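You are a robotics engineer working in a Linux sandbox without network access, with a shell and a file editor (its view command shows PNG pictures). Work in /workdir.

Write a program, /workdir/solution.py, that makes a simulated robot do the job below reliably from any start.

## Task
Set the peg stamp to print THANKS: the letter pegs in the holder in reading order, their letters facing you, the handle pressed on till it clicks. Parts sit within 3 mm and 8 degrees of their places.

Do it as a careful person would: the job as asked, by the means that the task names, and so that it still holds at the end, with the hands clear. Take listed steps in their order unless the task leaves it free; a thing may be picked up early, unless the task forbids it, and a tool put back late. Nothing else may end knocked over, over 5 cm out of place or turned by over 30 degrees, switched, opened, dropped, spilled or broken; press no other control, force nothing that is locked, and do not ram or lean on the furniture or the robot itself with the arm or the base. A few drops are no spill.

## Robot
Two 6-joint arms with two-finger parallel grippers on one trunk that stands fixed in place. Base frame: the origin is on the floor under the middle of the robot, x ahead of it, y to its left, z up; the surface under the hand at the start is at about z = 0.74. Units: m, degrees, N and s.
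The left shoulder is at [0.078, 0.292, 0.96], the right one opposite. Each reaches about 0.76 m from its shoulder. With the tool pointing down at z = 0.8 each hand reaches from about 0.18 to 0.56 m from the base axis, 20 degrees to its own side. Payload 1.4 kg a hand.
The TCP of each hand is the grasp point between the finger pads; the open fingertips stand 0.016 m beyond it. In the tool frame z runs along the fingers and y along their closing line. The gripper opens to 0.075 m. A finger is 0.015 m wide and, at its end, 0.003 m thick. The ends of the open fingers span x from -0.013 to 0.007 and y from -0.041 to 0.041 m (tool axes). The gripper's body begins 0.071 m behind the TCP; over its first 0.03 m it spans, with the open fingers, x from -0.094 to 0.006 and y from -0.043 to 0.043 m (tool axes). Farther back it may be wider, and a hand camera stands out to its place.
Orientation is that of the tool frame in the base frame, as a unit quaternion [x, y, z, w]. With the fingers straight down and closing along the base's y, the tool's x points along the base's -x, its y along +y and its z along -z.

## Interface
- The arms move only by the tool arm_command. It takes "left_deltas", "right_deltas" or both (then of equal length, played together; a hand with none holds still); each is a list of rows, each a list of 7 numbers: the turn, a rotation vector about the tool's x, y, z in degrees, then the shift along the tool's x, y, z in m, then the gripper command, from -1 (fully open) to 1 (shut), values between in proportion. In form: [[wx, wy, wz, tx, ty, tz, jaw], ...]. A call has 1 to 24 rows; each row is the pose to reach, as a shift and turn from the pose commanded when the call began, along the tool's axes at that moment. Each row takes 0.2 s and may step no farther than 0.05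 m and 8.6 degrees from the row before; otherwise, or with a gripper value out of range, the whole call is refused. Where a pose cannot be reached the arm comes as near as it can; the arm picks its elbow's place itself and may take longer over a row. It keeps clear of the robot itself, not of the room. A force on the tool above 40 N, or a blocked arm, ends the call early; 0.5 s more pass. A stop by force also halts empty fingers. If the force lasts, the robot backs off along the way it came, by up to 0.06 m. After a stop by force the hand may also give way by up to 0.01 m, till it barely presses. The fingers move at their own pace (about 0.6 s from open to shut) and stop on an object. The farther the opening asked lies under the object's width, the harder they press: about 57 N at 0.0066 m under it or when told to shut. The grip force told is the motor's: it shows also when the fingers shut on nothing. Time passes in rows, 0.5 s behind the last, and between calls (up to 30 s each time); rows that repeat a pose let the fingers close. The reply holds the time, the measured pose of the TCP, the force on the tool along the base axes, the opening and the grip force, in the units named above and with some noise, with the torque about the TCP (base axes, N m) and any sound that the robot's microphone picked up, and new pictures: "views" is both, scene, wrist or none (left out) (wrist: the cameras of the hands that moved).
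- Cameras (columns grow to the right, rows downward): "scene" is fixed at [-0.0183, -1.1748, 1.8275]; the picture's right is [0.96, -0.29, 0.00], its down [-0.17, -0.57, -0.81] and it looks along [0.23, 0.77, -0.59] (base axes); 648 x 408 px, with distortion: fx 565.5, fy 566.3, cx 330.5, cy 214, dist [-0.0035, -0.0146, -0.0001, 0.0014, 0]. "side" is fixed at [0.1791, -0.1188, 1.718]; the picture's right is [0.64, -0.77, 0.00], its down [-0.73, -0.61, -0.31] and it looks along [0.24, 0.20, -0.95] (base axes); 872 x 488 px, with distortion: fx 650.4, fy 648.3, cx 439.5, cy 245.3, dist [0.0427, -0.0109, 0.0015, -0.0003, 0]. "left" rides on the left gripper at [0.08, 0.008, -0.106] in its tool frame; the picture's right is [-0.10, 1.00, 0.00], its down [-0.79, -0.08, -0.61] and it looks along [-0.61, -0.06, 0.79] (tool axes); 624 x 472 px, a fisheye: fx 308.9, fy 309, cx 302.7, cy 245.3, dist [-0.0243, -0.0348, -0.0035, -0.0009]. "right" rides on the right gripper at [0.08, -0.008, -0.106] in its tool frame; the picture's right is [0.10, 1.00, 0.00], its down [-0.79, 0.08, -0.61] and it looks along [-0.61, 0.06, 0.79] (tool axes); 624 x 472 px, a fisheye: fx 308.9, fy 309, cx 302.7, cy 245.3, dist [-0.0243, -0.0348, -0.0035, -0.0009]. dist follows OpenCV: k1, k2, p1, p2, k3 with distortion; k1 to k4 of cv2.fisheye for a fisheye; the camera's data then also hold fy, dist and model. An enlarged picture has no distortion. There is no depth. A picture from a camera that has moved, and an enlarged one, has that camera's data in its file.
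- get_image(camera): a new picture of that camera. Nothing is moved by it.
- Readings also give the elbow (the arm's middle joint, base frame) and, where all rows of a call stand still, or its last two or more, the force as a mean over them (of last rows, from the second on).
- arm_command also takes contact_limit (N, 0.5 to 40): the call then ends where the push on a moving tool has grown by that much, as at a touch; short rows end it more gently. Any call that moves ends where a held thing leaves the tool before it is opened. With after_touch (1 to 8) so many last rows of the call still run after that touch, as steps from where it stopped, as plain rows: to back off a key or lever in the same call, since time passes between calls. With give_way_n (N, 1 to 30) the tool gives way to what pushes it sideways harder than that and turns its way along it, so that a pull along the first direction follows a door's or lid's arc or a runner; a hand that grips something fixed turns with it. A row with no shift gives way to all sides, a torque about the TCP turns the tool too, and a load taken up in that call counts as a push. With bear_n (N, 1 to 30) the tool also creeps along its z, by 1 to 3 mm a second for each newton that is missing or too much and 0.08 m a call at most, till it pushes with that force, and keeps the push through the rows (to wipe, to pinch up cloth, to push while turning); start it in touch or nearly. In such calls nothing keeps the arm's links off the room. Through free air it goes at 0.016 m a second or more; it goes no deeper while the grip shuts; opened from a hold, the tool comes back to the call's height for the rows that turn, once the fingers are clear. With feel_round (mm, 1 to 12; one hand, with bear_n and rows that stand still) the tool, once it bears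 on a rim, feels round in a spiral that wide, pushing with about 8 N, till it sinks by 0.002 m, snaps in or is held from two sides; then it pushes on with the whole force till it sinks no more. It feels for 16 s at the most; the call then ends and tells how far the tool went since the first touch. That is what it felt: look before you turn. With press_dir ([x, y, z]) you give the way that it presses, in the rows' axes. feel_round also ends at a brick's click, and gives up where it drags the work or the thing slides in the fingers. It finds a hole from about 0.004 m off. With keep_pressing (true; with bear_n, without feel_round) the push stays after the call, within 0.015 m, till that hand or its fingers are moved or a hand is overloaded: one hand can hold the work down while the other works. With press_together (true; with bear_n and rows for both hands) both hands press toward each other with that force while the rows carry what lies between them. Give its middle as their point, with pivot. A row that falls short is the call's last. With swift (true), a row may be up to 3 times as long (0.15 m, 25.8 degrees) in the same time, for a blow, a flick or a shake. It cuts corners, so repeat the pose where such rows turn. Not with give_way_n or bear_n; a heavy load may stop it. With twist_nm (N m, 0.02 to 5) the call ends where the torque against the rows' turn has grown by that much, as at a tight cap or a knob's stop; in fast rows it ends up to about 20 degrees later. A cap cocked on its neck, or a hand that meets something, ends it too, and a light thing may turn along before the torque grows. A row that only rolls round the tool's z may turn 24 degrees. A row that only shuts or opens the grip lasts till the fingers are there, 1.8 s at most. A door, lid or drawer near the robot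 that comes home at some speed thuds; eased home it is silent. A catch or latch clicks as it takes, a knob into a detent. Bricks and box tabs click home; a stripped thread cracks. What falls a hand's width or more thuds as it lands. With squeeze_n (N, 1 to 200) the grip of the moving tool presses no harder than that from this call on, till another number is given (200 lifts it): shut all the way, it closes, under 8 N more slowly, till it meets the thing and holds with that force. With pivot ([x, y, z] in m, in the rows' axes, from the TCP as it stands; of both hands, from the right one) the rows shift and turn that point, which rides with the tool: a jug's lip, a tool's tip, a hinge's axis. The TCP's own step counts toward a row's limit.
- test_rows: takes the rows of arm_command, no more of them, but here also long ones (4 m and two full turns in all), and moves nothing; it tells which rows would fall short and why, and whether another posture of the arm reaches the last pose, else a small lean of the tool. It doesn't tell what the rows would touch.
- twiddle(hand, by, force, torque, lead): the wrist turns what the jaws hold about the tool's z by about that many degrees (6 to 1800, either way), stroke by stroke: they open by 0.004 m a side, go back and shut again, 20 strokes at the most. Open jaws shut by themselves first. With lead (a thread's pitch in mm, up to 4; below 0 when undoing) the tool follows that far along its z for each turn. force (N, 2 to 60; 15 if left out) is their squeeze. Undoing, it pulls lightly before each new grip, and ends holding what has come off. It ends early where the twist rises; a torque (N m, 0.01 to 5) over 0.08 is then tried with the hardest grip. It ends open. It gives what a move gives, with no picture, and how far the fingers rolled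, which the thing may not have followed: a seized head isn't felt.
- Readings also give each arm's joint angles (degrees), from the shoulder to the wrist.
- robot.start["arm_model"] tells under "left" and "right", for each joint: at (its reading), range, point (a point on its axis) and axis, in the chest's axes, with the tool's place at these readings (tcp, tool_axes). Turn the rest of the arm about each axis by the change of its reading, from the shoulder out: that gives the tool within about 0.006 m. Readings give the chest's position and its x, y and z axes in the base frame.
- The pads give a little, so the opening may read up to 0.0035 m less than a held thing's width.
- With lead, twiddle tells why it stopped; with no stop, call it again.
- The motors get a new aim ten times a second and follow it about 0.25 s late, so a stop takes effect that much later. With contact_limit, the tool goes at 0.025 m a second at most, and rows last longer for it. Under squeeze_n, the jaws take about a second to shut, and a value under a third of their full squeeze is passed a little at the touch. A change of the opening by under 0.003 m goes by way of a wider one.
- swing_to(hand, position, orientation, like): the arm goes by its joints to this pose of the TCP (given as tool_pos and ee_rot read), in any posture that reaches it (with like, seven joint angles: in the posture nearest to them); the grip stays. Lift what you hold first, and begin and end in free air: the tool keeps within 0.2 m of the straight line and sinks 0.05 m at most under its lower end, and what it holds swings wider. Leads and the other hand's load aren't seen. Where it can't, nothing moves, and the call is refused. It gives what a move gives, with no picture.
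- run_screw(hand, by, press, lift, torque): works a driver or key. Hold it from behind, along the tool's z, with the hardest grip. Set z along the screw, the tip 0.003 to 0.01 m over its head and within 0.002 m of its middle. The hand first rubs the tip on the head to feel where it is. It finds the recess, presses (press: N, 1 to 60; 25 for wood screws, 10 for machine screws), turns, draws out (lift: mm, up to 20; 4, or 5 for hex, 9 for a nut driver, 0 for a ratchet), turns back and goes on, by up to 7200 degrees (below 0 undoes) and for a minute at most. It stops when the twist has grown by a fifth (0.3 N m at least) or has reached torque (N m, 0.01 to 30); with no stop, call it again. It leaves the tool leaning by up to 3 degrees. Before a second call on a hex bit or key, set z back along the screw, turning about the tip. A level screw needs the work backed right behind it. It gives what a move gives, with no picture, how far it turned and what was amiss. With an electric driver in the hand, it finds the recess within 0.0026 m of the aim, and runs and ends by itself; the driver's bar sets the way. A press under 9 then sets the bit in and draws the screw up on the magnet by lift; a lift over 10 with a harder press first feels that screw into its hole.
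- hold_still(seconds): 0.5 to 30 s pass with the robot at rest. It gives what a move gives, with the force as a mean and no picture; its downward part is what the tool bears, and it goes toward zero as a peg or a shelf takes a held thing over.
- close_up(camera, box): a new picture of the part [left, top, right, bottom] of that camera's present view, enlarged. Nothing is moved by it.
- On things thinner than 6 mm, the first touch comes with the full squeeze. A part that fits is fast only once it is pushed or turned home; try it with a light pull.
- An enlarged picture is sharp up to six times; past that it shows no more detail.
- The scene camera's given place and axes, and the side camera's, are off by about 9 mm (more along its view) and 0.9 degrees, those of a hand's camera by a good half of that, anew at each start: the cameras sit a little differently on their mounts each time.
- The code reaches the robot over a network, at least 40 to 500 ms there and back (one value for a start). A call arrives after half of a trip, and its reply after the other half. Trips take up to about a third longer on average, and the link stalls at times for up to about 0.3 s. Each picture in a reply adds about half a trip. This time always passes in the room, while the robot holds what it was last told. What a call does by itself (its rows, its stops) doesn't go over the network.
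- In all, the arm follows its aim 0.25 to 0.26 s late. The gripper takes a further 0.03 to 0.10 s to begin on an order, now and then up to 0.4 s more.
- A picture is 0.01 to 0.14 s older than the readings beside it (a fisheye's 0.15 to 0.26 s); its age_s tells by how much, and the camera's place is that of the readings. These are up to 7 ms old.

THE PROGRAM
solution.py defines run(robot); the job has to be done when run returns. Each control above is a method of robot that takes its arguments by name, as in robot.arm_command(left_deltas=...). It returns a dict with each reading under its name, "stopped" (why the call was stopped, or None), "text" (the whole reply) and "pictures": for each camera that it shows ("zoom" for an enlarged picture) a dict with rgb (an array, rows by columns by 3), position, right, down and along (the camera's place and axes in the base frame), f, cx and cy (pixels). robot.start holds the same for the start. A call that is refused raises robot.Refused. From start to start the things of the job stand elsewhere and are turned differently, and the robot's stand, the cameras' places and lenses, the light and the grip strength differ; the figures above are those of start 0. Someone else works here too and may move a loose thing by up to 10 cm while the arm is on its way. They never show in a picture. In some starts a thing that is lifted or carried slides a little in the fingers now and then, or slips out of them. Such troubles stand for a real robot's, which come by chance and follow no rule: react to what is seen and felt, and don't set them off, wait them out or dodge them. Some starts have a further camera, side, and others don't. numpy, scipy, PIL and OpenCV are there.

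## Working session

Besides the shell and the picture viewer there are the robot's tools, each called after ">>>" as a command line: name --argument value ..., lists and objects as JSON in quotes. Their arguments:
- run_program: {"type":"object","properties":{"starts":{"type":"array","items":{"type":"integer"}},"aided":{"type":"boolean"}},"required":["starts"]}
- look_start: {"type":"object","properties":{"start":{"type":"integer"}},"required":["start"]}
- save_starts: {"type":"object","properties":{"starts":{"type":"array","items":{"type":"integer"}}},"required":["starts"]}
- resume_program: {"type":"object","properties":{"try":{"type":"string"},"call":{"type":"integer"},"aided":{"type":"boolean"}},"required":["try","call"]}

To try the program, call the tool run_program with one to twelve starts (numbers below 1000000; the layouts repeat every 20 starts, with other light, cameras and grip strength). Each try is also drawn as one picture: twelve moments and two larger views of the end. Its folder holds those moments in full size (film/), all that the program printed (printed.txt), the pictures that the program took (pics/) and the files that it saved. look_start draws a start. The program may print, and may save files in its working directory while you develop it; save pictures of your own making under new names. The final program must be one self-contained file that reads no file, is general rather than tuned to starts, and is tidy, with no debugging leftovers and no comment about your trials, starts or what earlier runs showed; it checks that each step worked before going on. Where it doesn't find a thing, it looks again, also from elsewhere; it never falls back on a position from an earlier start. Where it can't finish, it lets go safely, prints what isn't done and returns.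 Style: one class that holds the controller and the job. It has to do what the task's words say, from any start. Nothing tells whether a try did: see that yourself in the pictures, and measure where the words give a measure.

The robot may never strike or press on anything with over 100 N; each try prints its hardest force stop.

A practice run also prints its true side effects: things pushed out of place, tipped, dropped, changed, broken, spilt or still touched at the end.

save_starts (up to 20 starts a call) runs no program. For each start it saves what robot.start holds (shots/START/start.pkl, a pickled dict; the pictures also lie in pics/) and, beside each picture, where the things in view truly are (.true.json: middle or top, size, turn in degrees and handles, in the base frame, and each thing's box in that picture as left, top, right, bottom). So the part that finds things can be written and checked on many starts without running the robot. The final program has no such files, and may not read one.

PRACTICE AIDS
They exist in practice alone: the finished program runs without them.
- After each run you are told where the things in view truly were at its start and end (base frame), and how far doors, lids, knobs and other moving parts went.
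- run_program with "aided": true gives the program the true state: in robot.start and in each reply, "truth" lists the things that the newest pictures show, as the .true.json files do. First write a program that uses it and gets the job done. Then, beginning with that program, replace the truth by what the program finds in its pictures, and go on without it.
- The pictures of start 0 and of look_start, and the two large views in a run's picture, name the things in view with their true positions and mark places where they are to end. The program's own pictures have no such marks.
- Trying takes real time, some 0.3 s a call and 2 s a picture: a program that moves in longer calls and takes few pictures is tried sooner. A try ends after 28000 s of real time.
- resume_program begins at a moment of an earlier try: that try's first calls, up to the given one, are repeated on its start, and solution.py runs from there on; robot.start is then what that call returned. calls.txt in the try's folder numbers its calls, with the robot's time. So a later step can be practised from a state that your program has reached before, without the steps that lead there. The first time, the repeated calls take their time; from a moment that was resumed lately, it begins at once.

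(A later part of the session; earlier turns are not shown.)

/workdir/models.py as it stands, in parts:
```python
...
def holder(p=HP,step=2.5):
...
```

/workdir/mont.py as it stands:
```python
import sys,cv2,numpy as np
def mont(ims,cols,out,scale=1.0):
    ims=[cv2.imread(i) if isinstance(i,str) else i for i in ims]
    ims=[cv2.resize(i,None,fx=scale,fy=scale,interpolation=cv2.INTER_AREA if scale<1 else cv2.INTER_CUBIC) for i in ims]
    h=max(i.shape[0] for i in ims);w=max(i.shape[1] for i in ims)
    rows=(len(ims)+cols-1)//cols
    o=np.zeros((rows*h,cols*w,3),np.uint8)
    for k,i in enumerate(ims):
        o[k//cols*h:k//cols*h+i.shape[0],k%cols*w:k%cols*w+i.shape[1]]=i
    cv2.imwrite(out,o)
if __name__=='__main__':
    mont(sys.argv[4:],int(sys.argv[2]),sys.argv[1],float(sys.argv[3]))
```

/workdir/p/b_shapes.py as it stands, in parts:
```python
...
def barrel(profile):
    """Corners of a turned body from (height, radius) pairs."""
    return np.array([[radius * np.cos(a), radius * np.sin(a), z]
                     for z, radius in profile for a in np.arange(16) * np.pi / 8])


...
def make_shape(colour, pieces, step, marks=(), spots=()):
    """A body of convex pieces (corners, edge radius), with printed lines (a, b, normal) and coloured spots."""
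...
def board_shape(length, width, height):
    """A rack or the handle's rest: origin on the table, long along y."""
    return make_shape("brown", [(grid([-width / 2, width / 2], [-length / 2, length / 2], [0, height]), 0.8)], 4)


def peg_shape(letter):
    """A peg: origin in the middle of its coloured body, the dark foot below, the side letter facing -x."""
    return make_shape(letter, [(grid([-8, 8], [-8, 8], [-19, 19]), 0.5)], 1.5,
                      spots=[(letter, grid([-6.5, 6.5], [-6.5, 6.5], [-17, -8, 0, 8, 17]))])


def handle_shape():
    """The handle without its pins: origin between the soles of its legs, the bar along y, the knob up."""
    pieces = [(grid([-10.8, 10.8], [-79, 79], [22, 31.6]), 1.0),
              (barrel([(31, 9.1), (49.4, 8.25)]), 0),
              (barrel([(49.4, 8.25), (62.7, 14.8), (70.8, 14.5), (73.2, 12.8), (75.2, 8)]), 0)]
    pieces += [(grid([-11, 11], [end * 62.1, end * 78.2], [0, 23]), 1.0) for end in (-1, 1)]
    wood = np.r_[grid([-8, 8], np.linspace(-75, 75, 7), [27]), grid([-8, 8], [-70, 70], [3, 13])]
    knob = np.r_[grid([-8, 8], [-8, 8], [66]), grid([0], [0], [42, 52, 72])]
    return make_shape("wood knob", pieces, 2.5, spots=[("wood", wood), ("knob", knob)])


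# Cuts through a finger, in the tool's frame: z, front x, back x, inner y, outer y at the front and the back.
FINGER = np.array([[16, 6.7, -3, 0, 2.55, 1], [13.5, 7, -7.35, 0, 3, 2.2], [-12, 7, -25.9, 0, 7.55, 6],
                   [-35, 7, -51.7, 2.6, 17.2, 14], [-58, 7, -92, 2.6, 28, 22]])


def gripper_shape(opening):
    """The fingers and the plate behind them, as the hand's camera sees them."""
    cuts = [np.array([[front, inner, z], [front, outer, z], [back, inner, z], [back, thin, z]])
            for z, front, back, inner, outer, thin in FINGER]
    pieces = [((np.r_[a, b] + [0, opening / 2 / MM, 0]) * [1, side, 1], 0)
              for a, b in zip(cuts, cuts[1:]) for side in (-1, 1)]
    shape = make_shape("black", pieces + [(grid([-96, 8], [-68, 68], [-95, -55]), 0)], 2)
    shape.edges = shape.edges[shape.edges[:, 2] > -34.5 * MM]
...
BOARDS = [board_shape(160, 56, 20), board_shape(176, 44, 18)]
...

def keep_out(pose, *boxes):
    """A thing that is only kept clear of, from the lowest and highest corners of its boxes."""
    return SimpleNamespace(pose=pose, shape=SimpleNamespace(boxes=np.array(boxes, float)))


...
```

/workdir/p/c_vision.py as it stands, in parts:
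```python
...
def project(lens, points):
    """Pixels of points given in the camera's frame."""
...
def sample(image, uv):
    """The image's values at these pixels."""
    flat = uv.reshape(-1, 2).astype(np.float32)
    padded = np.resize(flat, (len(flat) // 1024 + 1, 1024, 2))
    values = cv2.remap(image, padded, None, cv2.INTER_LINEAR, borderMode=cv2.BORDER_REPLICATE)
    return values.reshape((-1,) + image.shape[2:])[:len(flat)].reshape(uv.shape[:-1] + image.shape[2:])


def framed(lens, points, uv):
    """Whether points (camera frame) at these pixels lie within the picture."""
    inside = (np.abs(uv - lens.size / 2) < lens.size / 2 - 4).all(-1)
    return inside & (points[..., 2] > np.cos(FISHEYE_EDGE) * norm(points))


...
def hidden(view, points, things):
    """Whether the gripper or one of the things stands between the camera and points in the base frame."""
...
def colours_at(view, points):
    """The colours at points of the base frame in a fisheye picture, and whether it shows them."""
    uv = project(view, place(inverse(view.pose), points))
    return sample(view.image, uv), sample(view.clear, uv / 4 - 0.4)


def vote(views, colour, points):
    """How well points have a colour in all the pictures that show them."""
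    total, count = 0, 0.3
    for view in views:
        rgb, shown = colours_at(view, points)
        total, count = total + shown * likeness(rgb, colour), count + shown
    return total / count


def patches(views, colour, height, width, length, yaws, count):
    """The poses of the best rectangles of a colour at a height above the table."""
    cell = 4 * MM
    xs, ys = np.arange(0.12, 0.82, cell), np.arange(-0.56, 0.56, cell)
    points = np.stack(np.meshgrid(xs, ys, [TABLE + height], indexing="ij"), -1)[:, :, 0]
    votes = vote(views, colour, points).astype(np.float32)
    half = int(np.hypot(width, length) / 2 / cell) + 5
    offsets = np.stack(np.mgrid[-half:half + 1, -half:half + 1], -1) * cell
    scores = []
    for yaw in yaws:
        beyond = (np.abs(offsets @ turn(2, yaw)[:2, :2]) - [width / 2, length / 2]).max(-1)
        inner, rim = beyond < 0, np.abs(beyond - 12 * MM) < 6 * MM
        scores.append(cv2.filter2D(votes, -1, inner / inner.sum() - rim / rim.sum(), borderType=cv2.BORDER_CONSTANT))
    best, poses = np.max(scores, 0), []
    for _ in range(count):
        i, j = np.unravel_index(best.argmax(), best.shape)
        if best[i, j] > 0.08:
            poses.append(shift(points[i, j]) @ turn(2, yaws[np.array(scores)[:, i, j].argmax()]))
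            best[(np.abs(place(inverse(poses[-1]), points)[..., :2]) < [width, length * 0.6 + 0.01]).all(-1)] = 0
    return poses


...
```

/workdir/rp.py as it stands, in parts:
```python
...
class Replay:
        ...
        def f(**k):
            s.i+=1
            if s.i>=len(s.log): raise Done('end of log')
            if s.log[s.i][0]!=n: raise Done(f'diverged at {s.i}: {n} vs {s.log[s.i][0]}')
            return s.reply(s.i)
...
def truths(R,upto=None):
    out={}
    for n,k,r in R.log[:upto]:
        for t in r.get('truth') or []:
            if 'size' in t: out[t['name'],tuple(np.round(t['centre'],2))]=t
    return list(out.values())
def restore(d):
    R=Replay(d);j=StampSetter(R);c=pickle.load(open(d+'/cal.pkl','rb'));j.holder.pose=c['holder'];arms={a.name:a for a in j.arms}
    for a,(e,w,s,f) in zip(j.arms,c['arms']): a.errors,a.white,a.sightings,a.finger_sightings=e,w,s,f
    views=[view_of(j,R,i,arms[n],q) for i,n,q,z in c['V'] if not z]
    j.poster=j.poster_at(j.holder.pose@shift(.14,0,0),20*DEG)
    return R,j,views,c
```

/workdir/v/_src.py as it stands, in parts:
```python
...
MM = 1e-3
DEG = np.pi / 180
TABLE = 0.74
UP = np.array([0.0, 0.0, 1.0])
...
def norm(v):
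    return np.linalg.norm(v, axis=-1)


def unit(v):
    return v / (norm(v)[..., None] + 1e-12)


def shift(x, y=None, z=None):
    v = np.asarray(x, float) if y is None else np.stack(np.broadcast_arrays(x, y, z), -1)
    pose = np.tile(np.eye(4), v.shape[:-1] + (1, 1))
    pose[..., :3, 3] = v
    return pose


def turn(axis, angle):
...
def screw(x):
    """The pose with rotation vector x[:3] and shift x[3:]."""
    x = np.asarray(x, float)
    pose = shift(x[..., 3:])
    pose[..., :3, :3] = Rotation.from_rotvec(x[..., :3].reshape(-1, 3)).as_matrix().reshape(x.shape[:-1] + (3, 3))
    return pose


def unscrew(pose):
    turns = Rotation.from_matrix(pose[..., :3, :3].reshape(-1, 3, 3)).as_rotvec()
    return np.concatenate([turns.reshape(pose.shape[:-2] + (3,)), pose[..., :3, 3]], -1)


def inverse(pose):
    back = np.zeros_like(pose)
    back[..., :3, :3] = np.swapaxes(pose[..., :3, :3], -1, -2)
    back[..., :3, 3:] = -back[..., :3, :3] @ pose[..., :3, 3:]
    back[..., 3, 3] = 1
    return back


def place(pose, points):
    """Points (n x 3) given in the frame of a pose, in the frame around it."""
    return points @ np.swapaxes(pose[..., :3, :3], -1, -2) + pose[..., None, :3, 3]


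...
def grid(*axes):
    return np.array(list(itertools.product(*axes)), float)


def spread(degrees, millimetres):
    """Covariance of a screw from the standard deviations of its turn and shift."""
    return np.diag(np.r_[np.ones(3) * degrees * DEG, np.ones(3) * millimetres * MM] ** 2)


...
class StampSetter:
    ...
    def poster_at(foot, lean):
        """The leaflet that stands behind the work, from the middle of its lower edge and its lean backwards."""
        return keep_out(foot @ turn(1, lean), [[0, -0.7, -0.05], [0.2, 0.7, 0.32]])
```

View /workdir/v/a.png

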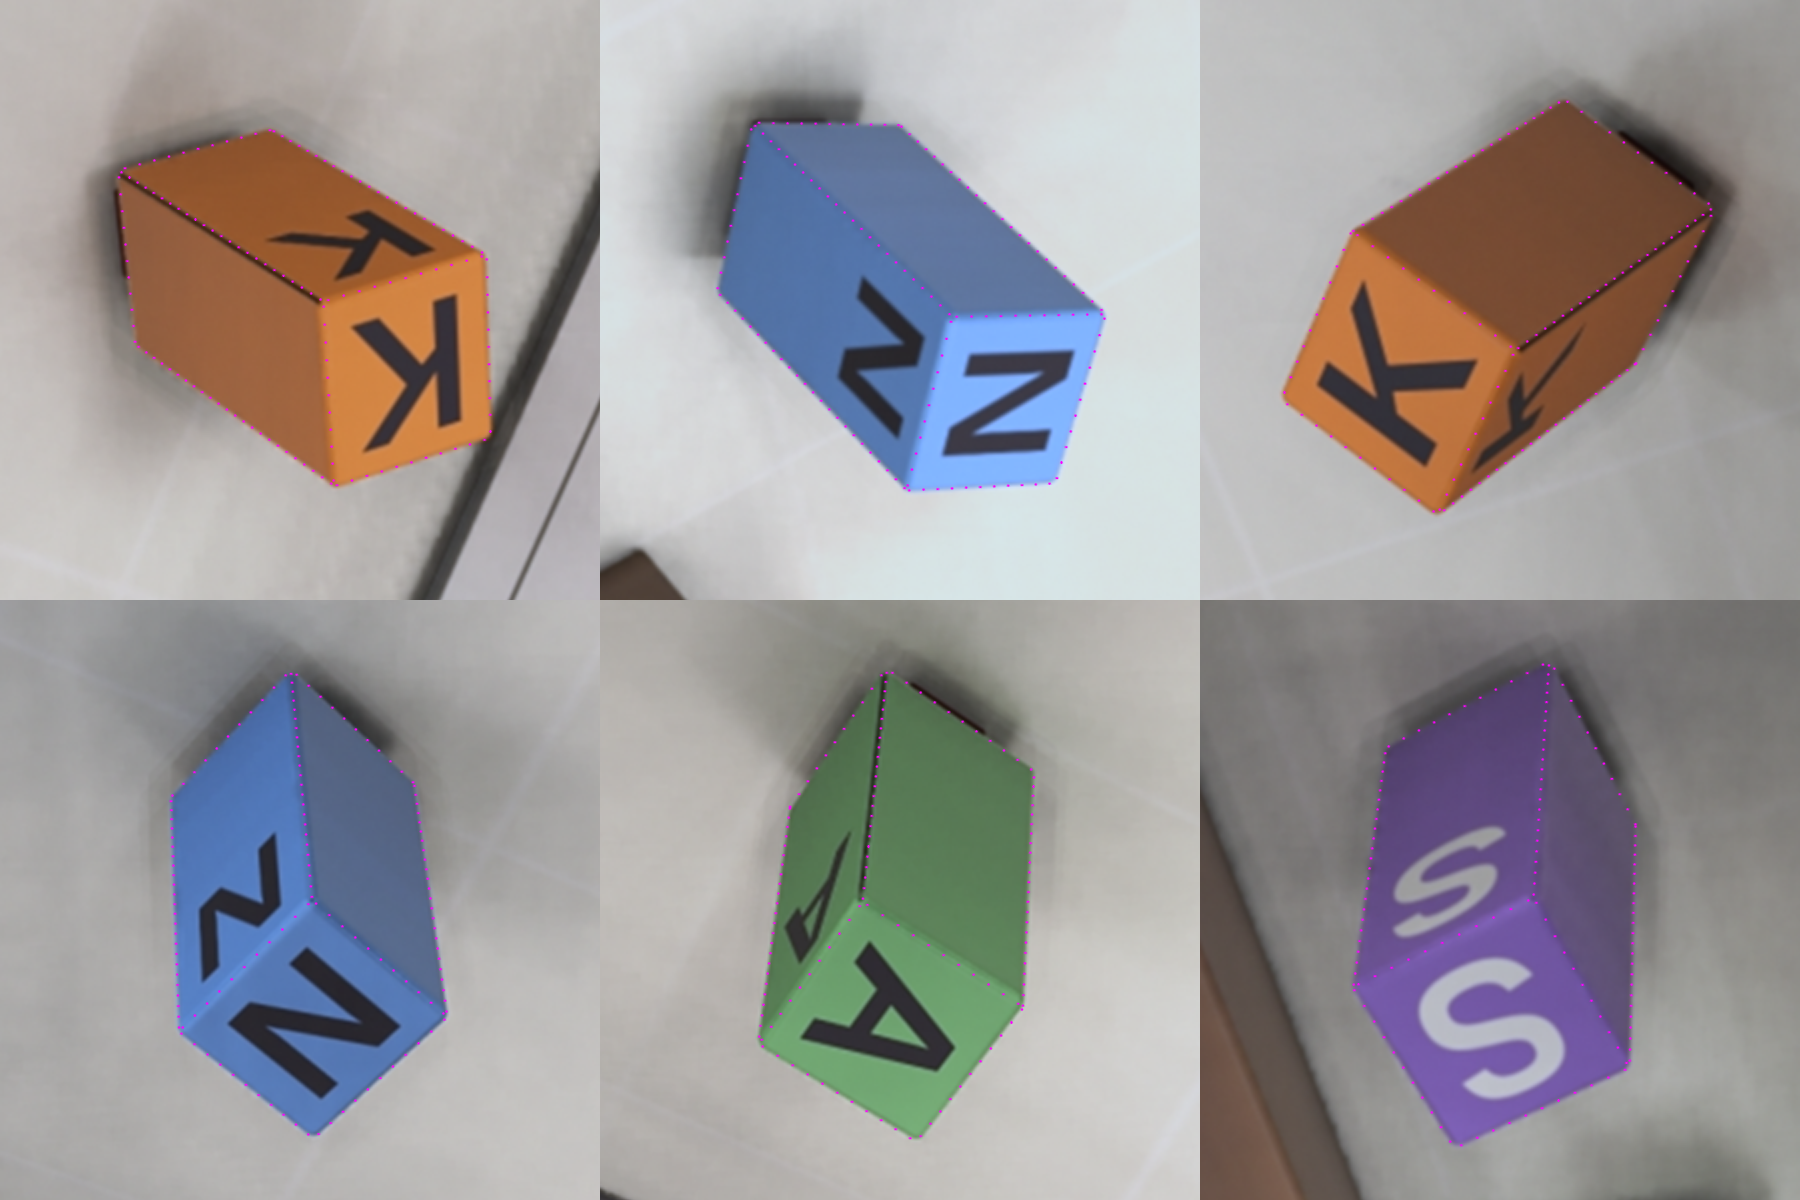

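```bash
cd /workdir; python - <<'E'
s=open('p/b_shapes.py').read()
a=s.index("def peg_shape(");b=s.index("# Cuts through a finger")
s=s[:a]+'''def peg_shape(letter):
    """A peg: origin in the middle of its coloured body, the dark foot below, the side letter facing -x."""
    shape = make_shape(letter, [(grid([-8, 8], [-8, 8], [-18.4, 18.4]), 1.0)], 1.5,
                       spots=[(letter, grid([-6, 6], [-6, 6], [-16, -8, 0, 8, 16]))])
    shape.skin = np.r_[grid([-8, 0, 8], [-8, 0, 8], [-18.4, -6, 6, 18.4]), grid([-5.5, 5.5], [-5.5, 5.5], [-23.6])] * MM
    shape.boxes[0, 0, 2] = -23.6 * MM
    shape.rests = [UP, *np.eye(3)[:2], *-np.eye(3)]
    shape.sign = SimpleNamespace(colour=letter, size=18 * MM, heights=(10 * MM, 32 * MM), at=np.zeros(3))
    return shape


def handle_shape():
    """The handle: origin between the soles of its legs, the bar along y, the knob up, the pins down."""
    pieces = [(grid([-10.8, 10.8], [-79, 79], [22, 31.6]), 1.0),
              (barrel([(31, 9.1), (49.4, 8.25)]), 0),
              (barrel([(49.4, 8.25), (62.7, 14.8), (70.8, 14.5), (73.2, 12.8), (75.2, 8)]), 0)]
    pieces += [(grid([-11, 11], [end * 62.1, end * 78.2], [0, 23]), 1.0) for end in (-1, 1)]
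    wood = np.r_[grid([-8, 8], np.linspace(-75, 75, 7), [27]), grid([-8, 8], [-70, 70], [3, 13])]
    knob = np.r_[grid([-8, 8], [-8, 8], [66]), grid([0], [0], [42, 52, 72])]
    shape = make_shape("wood knob", pieces, 2.5, spots=[("wood", wood), ("knob", knob)])
    shape.skin = np.r_[grid([-11, 11], np.linspace(-79, 79, 15), [22, 31.6]), grid([-11, 11], [-78, -62, 62, 78], [0, 11]),
                       grid([0], [-70, 70], [-11]), barrel([(62.7, 14.8), (73, 13)])[::2]] * MM
    shape.boxes = np.r_[shape.boxes, [[[-2.5 * MM, y - 2.5 * MM, -11 * MM], [2.5 * MM, y + 2.5 * MM, 0]] for y in (-0.07, 0.07)]]
    shape.rests = [unit(np.array([side, 0, 0.06])) for side in (-1, 1)]
    shape.sign = SimpleNamespace(colour="knob", size=28 * MM, heights=(18 * MM, 45 * MM, 85 * MM), at=64 * MM * UP)
    return shape


'''+s[b:]
s=s.replace('''    return make_shape("brown", [(grid([-width / 2, width / 2], [-length / 2, length / 2], [0, height]), 0.8)], 4)''','''    return make_shape("brown", [(grid([-width / 2, width / 2], [-length / 2, length / 2], [0, height]), 0.8)], 5,
                      spots=[("brown", grid([-width / 3, width / 3], np.linspace(-0.45, 0.45, 6) * length, [height]))])''')
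s=s.replace('''def keep_out(''','''def resting(shape, pose):
    """The pose laid flat on the table if it is nearly so, else None."""
    up = max((pose[:3, :3] @ rest for rest in shape.rests), key=lambda v: v[2])
    flat = pose.copy()
    flat[:3, :3] = Rotation.from_rotvec(np.cross(up, UP)).as_matrix() @ pose[:3, :3]
    sink = place(flat, shape.skin)[:, 2].min() - TABLE
    return shift(0, 0, -sink) @ flat if up[2] > np.cos(5 * DEG) and -9 * MM < sink < 4.5 * MM else None


def keep_out(''')
open('p/b_shapes.py','w').write(s)

s=open('p/c_vision.py').read()
s=s.replace('''def vote(views, colour, points):
    """How well points have a colour in all the pictures that show them."""
    total, count = 0, 0.3
''','''def vote(views, colour, points, unseen=0.0):
    """How well points have a colour in all the pictures that show them."""
    total, count = 0.3 * unseen, 0.3
''')
s=s.replace('''def patches(''','''def presence(views, shape, poses, unseen=0.0):
    """How well the pictures show the shape's colours where they would be at these poses."""
    return np.mean([vote(views, colour, place(poses, spots), unseen).mean(-1) for colour, spots in shape.spots], 0)


def best_views(views, points, count):
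    """The fisheye views that show these points most fully and nearest."""
    merit = [colours_at(view, points)[1].mean() ** 2 / norm(view.pose[:3, 3] - points.mean(0)) for view in views]
    return [views[k] for k in np.argsort(merit)[::-1][:count] if merit[k] > 0]


def agreement(views, points):
    """How alike the fine pattern at these points (... x n x 3) looks in the different pictures."""
    total = squares = count = 0
    for view in views:
        grey = np.log(view.image.mean(-1))
        pattern = np.clip(cv2.GaussianBlur(grey, (0, 0), 2) - cv2.GaussianBlur(grey, (0, 0), 7), -0.15, 0.15)
        uv = project(view, place(inverse(view.pose), points))
        shown = sample(cv2.erode(view.clear, np.ones((5, 5))), uv / 4 - 0.4) > 0.5
        values = sample(pattern, uv) * shown
        total, squares, count = total + values, squares + values ** 2, count + shown
    return (total ** 2 - squares).sum(-1) / ((squares * np.maximum(count - 1, 0)).sum(-1) + 2)


def patches(''')
s+='''# The letters' strokes in mm, right and up from their middle.
STROKES = {
    "T": [[(-4, 4.5), (4, 4.5)], [(0, 4.5), (0, -4.6)]],
    "H": [[(-3.6, -4.6), (-3.6, 4.6)], [(3.6, -4.6), (3.6, 4.6)], [(-3.6, 0), (3.6, 0)]],
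    "A": [[(-4.1, -4.6), (0, 4.8), (4.1, -4.6)], [(-2.7, -1.9), (2.7, -1.9)]],
    "N": [[(-3.6, -4.6), (-3.6, 4.6), (3.6, -4.6), (3.6, 4.6)]],
    "K": [[(-3.6, -4.6), (-3.6, 4.6)], [(3.4, 4.6), (-3.4, -1.2)], [(-1, 0.4), (4, -4.6)]],
    "S": [[(3.5, 3), (2.4, 4.3), (0, 4.6), (-2.7, 4.1), (-3.4, 2.5), (-2.5, 1), (2.6, -0.8), (3.7, -2.5), (2.8, -4.1),
           (0, -4.6), (-2.8, -4.2), (-3.9, -2.6)]],
}
PEG_TURNS = np.array([turn(2, k * np.pi / 2) @ turn(0, flip) for flip in (0, np.pi) for k in range(4)])


def letter_evidence(letter, pose, views, things):
    """For each of the eight ways to turn a peg into itself, how well the views show its two letters there."""
    drawing = np.zeros((131, 131), np.float32)
    for stroke in STROKES[letter]:
        cv2.polylines(drawing, [np.int32(65 + 10 * np.array(stroke))], False, 1.0, 21)
    ink = cv2.GaussianBlur(drawing, (0, 0), 5)[::5, ::5].ravel()
    up, right = grid(*[np.linspace(-6.5, 6.5, 27)] * 2).T
    faces = [(np.c_[up + 0.2, -right, np.full(len(up), 18.4)], UP),
             (np.c_[np.full(len(up), -8), -right, up + 9.7], -np.eye(3)[0])]
    evidence = np.zeros(len(PEG_TURNS))
    for (k, turned), (points, normal), view in itertools.product(enumerate(pose @ PEG_TURNS), faces, views):
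        facing = turned[:3, :3] @ normal @ unit(view.pose[:3, 3] - pose[:3, 3])
        if facing > 0.2:
            points = place(turned, points * MM)
            local = place(inverse(view.pose), points)
            uv = project(view, local)
            shown = framed(view, local, uv) & ~hidden(view, points, things)
            if shown.mean() > 0.5:
                logs = np.log(sample(view.image, uv[shown]))
                seen = np.clip(norm(logs - np.median(logs, 0)) / 0.7, 0, 1)
                evidence[k] += min(1, 2.5 * facing) * (ink[shown] @ (2 * seen - ink[shown])) / (ink @ ink)
    return evidence


'''
open('p/c_vision.py','w').write(s)
E
cat > p/e_find.py <<'E'
    # ------------------------------------------------------------ finding things

    def find_poster(self, views):
        """Finds the leaflet as the plane on which its print looks alike from everywhere."""
        sheet = grid([0], np.arange(-0.19, 0.19, 0.012), np.arange(0.015, 0.15, 0.012))
        views = best_views(views, place(self.poster.pose, sheet), 8)
        best = np.array([0.19, 0, 27 * DEG])
        for span, counts in (([0.08, 9 * DEG, 7 * DEG], (21, 9, 4)), ([0.008, 2 * DEG, 4 * DEG], (7, 5, 7))):
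            tried = best + grid(*[np.linspace(-s, s, count) for s, count in zip(span, counts)])
            feet = self.holder.pose @ shift(tried[:, 0], 0, 0) @ turn(2, tried[:, 1])
            alike = agreement(views, place(feet @ turn(1, tried[:, 2]), sheet))
            best, foot = tried[alike.argmax()], feet[alike.argmax()]
        if alike.max() > 0.3:
            self.poster = self.poster_at(foot @ shift(-3 * MM, 0, 0), best[2])

    def find_boards(self, views):
        """Finds the racks and the handle's rest; those that the views do not show stay where they were."""
        self.boards = [board for board in self.boards if presence(views, board.shape, board.pose, 1) > 0.4]
        for pose in patches(views, "brown", 19 * MM, 50 * MM, 168 * MM, np.arange(0, 180, 6) * DEG, 4):
            if all(norm(board.pose[:2, 3] - pose[:2, 3]) > 35 * MM for board in self.boards):
                pose = shift(0, 0, -19 * MM) @ pose
                near = best_views(views, place(pose, BOARDS[0].corners), 5)
                fits = [fit(shape, pose, near, self.things(), spread([0.5, 0.5, 5], [6, 10, 1.5]), reaches=(10, 6, 3, 2, 2))
                        for shape in BOARDS]
                k = int(fits[1].score > fits[0].score)
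                if fits[k].score > 0.4 and self.before_poster(pose):
                    self.boards.append(SimpleNamespace(shape=BOARDS[k], pose=fits[k].pose))

    def before_poster(self, pose):
        return (inverse(self.poster.pose) @ pose)[..., 0, 3] < 10 * MM

    def gather(self, shape, poses, views):
        """From many guesses, the pose that puts the shape's spots most fully on their colours."""
        for scale in (1, 0.7, 0.45, 0.3, 0):
            sunk = np.maximum(TABLE - 3 * MM - place(poses, shape.skin)[..., 2].min(-1), 0)
            merit = presence(views, shape, poses) - sunk / 0.04
            best = poses[np.argsort(-merit)[:20]]
            steps = self.random.multivariate_normal(np.zeros(6), spread(9, 4), (15, 20))
            poses = (best @ shift(shape.sign.at) @ screw(scale * steps) @ shift(-shape.sign.at)).reshape(-1, 4, 4)
            poses[:20] = best
        return merit.max(), best[0]

    def find_part(self, part, views):
        """The pose of a peg or the handle by these fisheye views, or None."""
        shape, sign, things = part.shape, part.shape.sign, self.things(but=part)
        turns = screw(np.c_[Rotation.random(1200, self.random).as_rotvec(), np.zeros((1200, 3))])
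        guesses = []
        for height in sign.heights:
            for spot in patches(views, sign.colour, height, sign.size, sign.size, [0], 3):
                near = best_views(views, spot[None, :3, 3], 6)
                if self.before_poster(spot) and presence(near, SimpleNamespace(spots=[(sign.colour, np.zeros((1, 3)))]), spot) > 0.3:
                    guesses.append((*self.gather(shape, spot @ turns @ shift(-sign.at), near), near))
        fits = []
        for merit, pose, near in sorted(guesses, key=lambda guess: -guess[0])[:4]:
            if merit > 0.35 and not any(found.score > 0.8 for found in fits):
                spins = [0] if part.name == "handle" else [0, 30, 60]
                fits += [fit(shape, pose @ turn(2, spin * DEG), near[:5], things, spread(12, 5), reaches=(5, 3, 2, 2, 1.5))
                         for spin in spins]
        best = max(fits, key=lambda found: found.score + 0.5 * found.coloured, default=None)
        if best is None or best.score < 0.5 or best.coloured < 0.25:
            return None
        flat = resting(shape, best.pose)
        return best.pose if flat is None else flat

    def take_stock(self, views):
        """Finds anew whatever these fisheye views do not show where it was."""
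        for part in reversed(self.parts.values()):
            if part.pose is None or presence(views, part.shape, part.pose, 1) < 0.3:
                pose = self.find_part(part, views)
                if pose is not None:
                    part.pose, part.seated = pose, False
        self.find_boards(views)

E
cat > t11.py <<'E'
exec(open('rp.py').read())
for s in sys.argv[1:]:
    d=f'runs/010_start{s}';R,j,views,c=restore(d);T=truths(R)
    ht=[t for t in T if t['name']=='peg holder'][0]['centre'];W=shift(ht[0],ht[1],TABLE)@inverse(j.holder.pose)
    _ag=agreement;A=[]
    def ag(*a):
        r=_ag(*a);A.append(r.max());return r
    agreement=ag;t=time.time();j.find_poster(views);agreement=_ag;P=inverse(j.holder.pose)@j.poster.pose
    print('start',s,'poster',np.array(A),P[0,3].round(3),unscrew(P)[:3]/DEG,[(round(t['centre'][0]-ht[0]-.0965,3),t['yaw']+90) for t in T if t['name']=='leaflet'],'%.1fs'%(time.time()-t))
    _fit=fit;F=[]
    def ft(shape,*a,**k):
        r=_fit(shape,*a,**k);F.append((shape.colour,r.score,r.coloured));return r
    fit=ft;t=time.time();j.take_stock(views);fit=_fit;print('   %.1fs'%(time.time()-t),end='')
    for n,p in j.parts.items():
        if p.pose is None: print(' |',n,'NONE',[f[1:] for f in F if f[0]==p.shape.colour],end='');continue
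        Pw=W@p.pose;c=place(Pw,np.array([[0,0,.0325 if n=='handle' else -.0026]]))[0];th=min([t for t in T if t['name'] in('letter peg','stamp handle')],key=lambda t:norm(np.array(t['centre'])-c))
        b=max([f for f in F if f[0]==p.shape.colour],key=lambda f:f[1]+.5*f[2]);tilt=np.arccos(Pw[2,2])/DEG;yaw=np.arctan2(Pw[1,1],Pw[0,1])/DEG
        print(' |',n,'%.0fmm'%(norm(c-th['centre'])*1e3),'t%.0f/%d'%(tilt,th['tilt']),'y%.0f'%((yaw-th['yaw']+45)%90-45),'%.2f %.2f'%b[1:],end='')
    print()
    for b in j.boards:
        c=(W@b.pose)[:3,3];th=min([t for t in T if t['name'] in('letter rack','handle rest','rod rest')],key=lambda t:norm(np.array(t['centre'])-c));print('    ',th['name'],int(b.shape is BOARDS[1]),(c-th['centre'])[:2]*1e3,end='')
    print('  ',np.array([f[1] for f in F if f[0]=='brown']))
E
(python t11.py 0 2 3 4 > v/c1.txt 2>&1 &  python t11.py 7 10 13 14 19 > v/c2.txt 2>&1; wait); cat v/c1.txt v/c2.txt
```

```text
start 0 poster [0.86 0.89] 0.192 [-0.34 31.33  1.22] [(0.198, 2.0)] 0.6s
   13.9s | T NONE [(np.float64(0.0), np.float64(0.020492059504950588)), (np.float64(0.0), np.float64(0.021130119294685185)), (np.float64(0.0), np.float64(0.014933870275864874)), (np.float64(0.10823078437807675), np.float64(0.1389992284942698)), (np.float64(0.12923505086970785), np.float64(0.1650596558337059)), (np.float64(0.09335136199540528), np.float64(0.13036804666885354)), (np.float64(0.0), np.float64(0.11669165360361002)), (np.float64(0.0), np.float64(0.0816471977591989)), (np.float64(0.14533396680810626), np.float64(0.19163951394075127)), (np.float64(0.002621274922590473), np.float64(0.026247595873589744)), (np.float64(0.0), np.float64(0.03257615575464019)), (np.float64(0.0), np.float64(0.03850360717995921))] | H 5mm t179/0 y2 0.88 0.91 | A 1mm t0/0 y-1 0.96 0.87 |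 N 2mm t0/0 y2 0.78 0.86 | K 0mm t180/0 y-5 0.87 0.74 | S NONE [(np.float64(0.30032740400393815), np.float64(0.3288326621698882)), (np.float64(0.27960039382999663), np.float64(0.3162608228695051)), (np.float64(0.2666701673777485), np.float64(0.3190355530754366))] | handle 3mm t0/0 y0 0.89 0.76
     letter rack 0 [0.73 1.59]     handle rest 1 [0.85 0.33]     letter rack 0 [ 0.49 -0.24]   [0.97 0.44 0.41 0.9  0.91 0.44 0.12 0.1 ]
start 2 poster [0.8  0.83] 0.195 [ 0.27 31.33 -0.97] [(0.204, 0.0)] 0.6s
   20.0s | T 2mm t180/0 y-0 0.80 0.86 | H 5mm t15/0 y1 0.57 0.88 | A 8mm t95/90 y41 0.62 0.78 | N 7mm t179/0 y-1 0.85 0.93 | K 5mm t180/0 y-0 0.94 0.85 | S 1mm t0/0 y0 0.93 0.81 | handle 1mm t87/86 y-0 0.71 0.76
     letter rack 0 [1.12 1.31]     handle rest 1 [0.67 0.47]     letter rack 0 [ 0.6  -0.31]   [0.89 0.43 0.41 0.95 0.95 0.46 0.18 0.14]
start 3 poster [0.85 0.89] 0.187 [ 0.28 32.   -0.97] [(0.193, 0.0)] 0.9s
   20.7s | T 7mm t179/0 y-0 0.85 0.81 | H 0mm t0/0 y0 0.85 0.79 | A 1mm t180/0 y0 0.73 0.87 | N 5mm t180/0 y-1 0.85 0.90 | K 5mm t180/0 y2 0.90 0.74 | S 1mm t180/0 y3 0.85 0.79 | handle 1mm t93/93 y0 0.76 0.76
     letter rack 0 [0.31 1.75]     handle rest 1 [ 0.71 -0.54]     letter rack 0 [-0.17  0.55]   [0.89 0.43 0.31 0.91 0.75 0.4  0.26 0.14]
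start 4 poster [0.89 0.92] 0.182 [-0.34 31.33  1.22] [(0.191, 1.0)] 0.9s
   24.6s | T NONE [(np.float64(0.09474604529044953), np.float64(0.15094480467155624)), (np.float64(0.025205119789957323), np.float64(0.09195636755452216)), (np.float64(0.05888756153593699), np.float64(0.14596980793311784)), (np.float64(0.054737118477190684), np.float64(0.1447320359789586)), (np.float64(0.044184574991795206), np.float64(0.12239238768766696)), (np.float64(0.04213455858221199), np.float64(0.12115542302828045)), (np.float64(0.0), np.float64(0.03443832683746113)), (np.float64(0.0), np.float64(0.02750831967408778)), (np.float64(0.0), np.float64(0.12655985857972582)), (np.float64(0.052315792894984885), np.float64(0.16574317825023815)), (np.float64(0.046990606818994377), np.float64(0.17962267450304195)), (np.float64(0.010525563103324993), np.float64(0.08556469489016479))] | H 5mm t180/0 y-8 0.73 0.86 | A 11mm t44/0 y3 0.56 0.69 | N 5mm t180/0 y-1 0.90 0.78 | K 1mm t180/0 y-1 0.82 0.75 | S 1mm t0/0 y0 0.96 0.73 | handle 2mm t72/72 y0 0.80 0.79
     letter rack 0 [-0.17  1.7 ]     handle rest 1 [ 0.89 -0.44]     letter rack 1 [-7.45  5.38]   [0.87 0.37 0.42 0.89 0.15 0.43 0.04 0.05]
start 7 poster [0.83 0.83] 0.163 [-0.27 30.67  0.98] [(0.168, 1.0)] 0.8s
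   18.5s | T NONE [(np.float64(0.053014768624876904), np.float64(0.11437922652677737)), (np.float64(0.04453744666885457), np.float64(0.10672649690059499)), (np.float64(0.04451224154906465), np.float64(0.1116211628333443)), (np.float64(0.07037973856540454), np.float64(0.15540922564791418)), (np.float64(0.0754353383462786), np.float64(0.16709229285082947)), (np.float64(0.04606609209678036), np.float64(0.1257297577377028)), (np.float64(0.2209319652310305), np.float64(0.24811013314684116)), (np.float64(0.24956974489684738), np.float64(0.3764539895505289)), (np.float64(0.18578306428773694), np.float64(0.30844850441558874)), (np.float64(0.1439557327407794), np.float64(0.32518459108944064)), (np.float64(0.23562730104786178), np.float64(0.30953365811459593)), (np.float64(0.18300851796178882), np.float64(0.3648456872263973))] | H 0mm t180/0 y1 0.79 0.84 | A 6mm t180/0 y-1 0.93 0.84 | N 2mm t6/0 y-3 0.79 0.87 | K 1mm t0/0 y-1 0.88 0.59 | S 4mm t12/0 y1 0.77 0.74 | handle 2mm t55/54 y0 0.81 0.73
     letter rack 0 [0.4  0.57]     letter rack 0 [ 0.76 -0.68]     handle rest 1 [ 0.29 -0.31]   [0.98 0.43 0.84 0.39 0.28 0.78 0.18 0.12]
start 10 poster [0.84 0.87] 0.147 [ 0.87 30.66 -3.17] [(0.155, -3.0)] 0.9s
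   15.9s | T NONE [(np.float64(0.00210042664916311), np.float64(0.015208314802359457)), (np.float64(0.0), np.float64(0.016766751412371928)), (np.float64(0.0), np.float64(0.01922216747948721)), (np.float64(0.006301279947489334), np.float64(0.07194643110119402)), (np.float64(0.0), np.float64(0.07592913505421489)), (np.float64(0.07624548736462088), np.float64(0.16657522104624484)), (np.float64(0.13105822120118144), np.float64(0.1998864729404605)), (np.float64(0.11668290121430906), np.float64(0.19402465823454884)), (np.float64(0.11863209714473248), np.float64(0.1946838788809054)), (np.float64(0.2013300951755825), np.float64(0.2686587943871763)), (np.float64(0.18842507384312426), np.float64(0.21926553687773878)), (np.float64(0.09340177223498518), np.float64(0.20903849082498568))] | H 3mm t180/0 y-2 0.79 0.88 | A 5mm t180/0 y-0 0.86 0.89 | N 2mm t166/0 y-8 0.79 0.85 | K NONE [] | S 1mm t180/0 y0 0.89 0.77 | handle 1mm t87/86 y0 0.88 0.78
     letter rack 0 [-0.37 -0.95]     letter rack 0 [0.18 1.47]     handle rest 1 [0.67 0.25]   [0.23 0.16 0.88 0.43 0.96 0.46 0.22 0.69]
start 13 poster [0.89 0.9 ] 0.192 [ 0. 32.  0.] [(0.2, 0.0)] 1.1s
   20.5s | T 7mm t179/0 y1 0.80 0.87 | H 0mm t180/0 y0 0.86 0.91 | A 1mm t180/0 y0 0.92 0.88 | N 5mm t180/0 y-1 0.88 0.91 | K 3mm t6/0 y1 0.74 0.88 | S 2mm t7/0 y-4 0.83 0.75 | handle 2mm t95/96 y-0 0.88 0.83
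     letter rack 0 [1.26 1.48]     letter rack 0 [ 0.9  -0.69]     handle rest 1 [ 1.29 -0.2 ]   [0.98 0.43 0.9  0.43 0.27 0.97 0.18 0.18]
start 14 poster [0.91 0.92] 0.19 [-0.36 32.67  1.22] [(0.195, 1.0)] 0.8s
   20.2s | T 5mm t179/0 y-2 0.93 0.90 | H 1mm t0/0 y0 0.92 0.91 | A 0mm t0/0 y1 0.82 0.84 | N 0mm t0/0 y0 0.89 0.83 | K 5mm t179/0 y0 0.87 0.79 | S 1mm t0/0 y-0 0.81 0.68 | handle 3mm t105/107 y-0 0.87 0.80
     handle rest 1 [ 2.27 -0.65]     letter rack 0 [1.87 2.54]     letter rack 0 [0.72 0.26]   [0.34 0.92 0.93 0.45 0.97 0.48 0.13 0.16]
start 19 poster [0.88 0.9 ] 0.182 [-0.34 31.33  1.22] [(0.187, 2.0)] 1.2s
   21.4s | T 1mm t0/0 y1 0.81 0.82 | H 1mm t0/0 y-4 0.78 0.87 | A 1mm t0/0 y-1 0.84 0.81 | N 3mm t180/0 y4 0.77 0.83 | K 5mm t179/0 y-1 0.83 0.80 | S NONE [(np.float64(0.3110563833278635), np.float64(0.4194154462115402)), (np.float64(0.1714704299310796), np.float64(0.3682378850747254)), (np.float64(0.3153580571053494), np.float64(0.432820377960324))] | handle 1mm t87/86 y-0 0.82 0.79
     letter rack 0 [0.26 2.28]     handle rest 1 [0.58 0.12]     letter rack 0 [ 0.59 -1.02]   [0.92 0.38 0.37 0.92 0.19 0.21 0.92 0.43]
```

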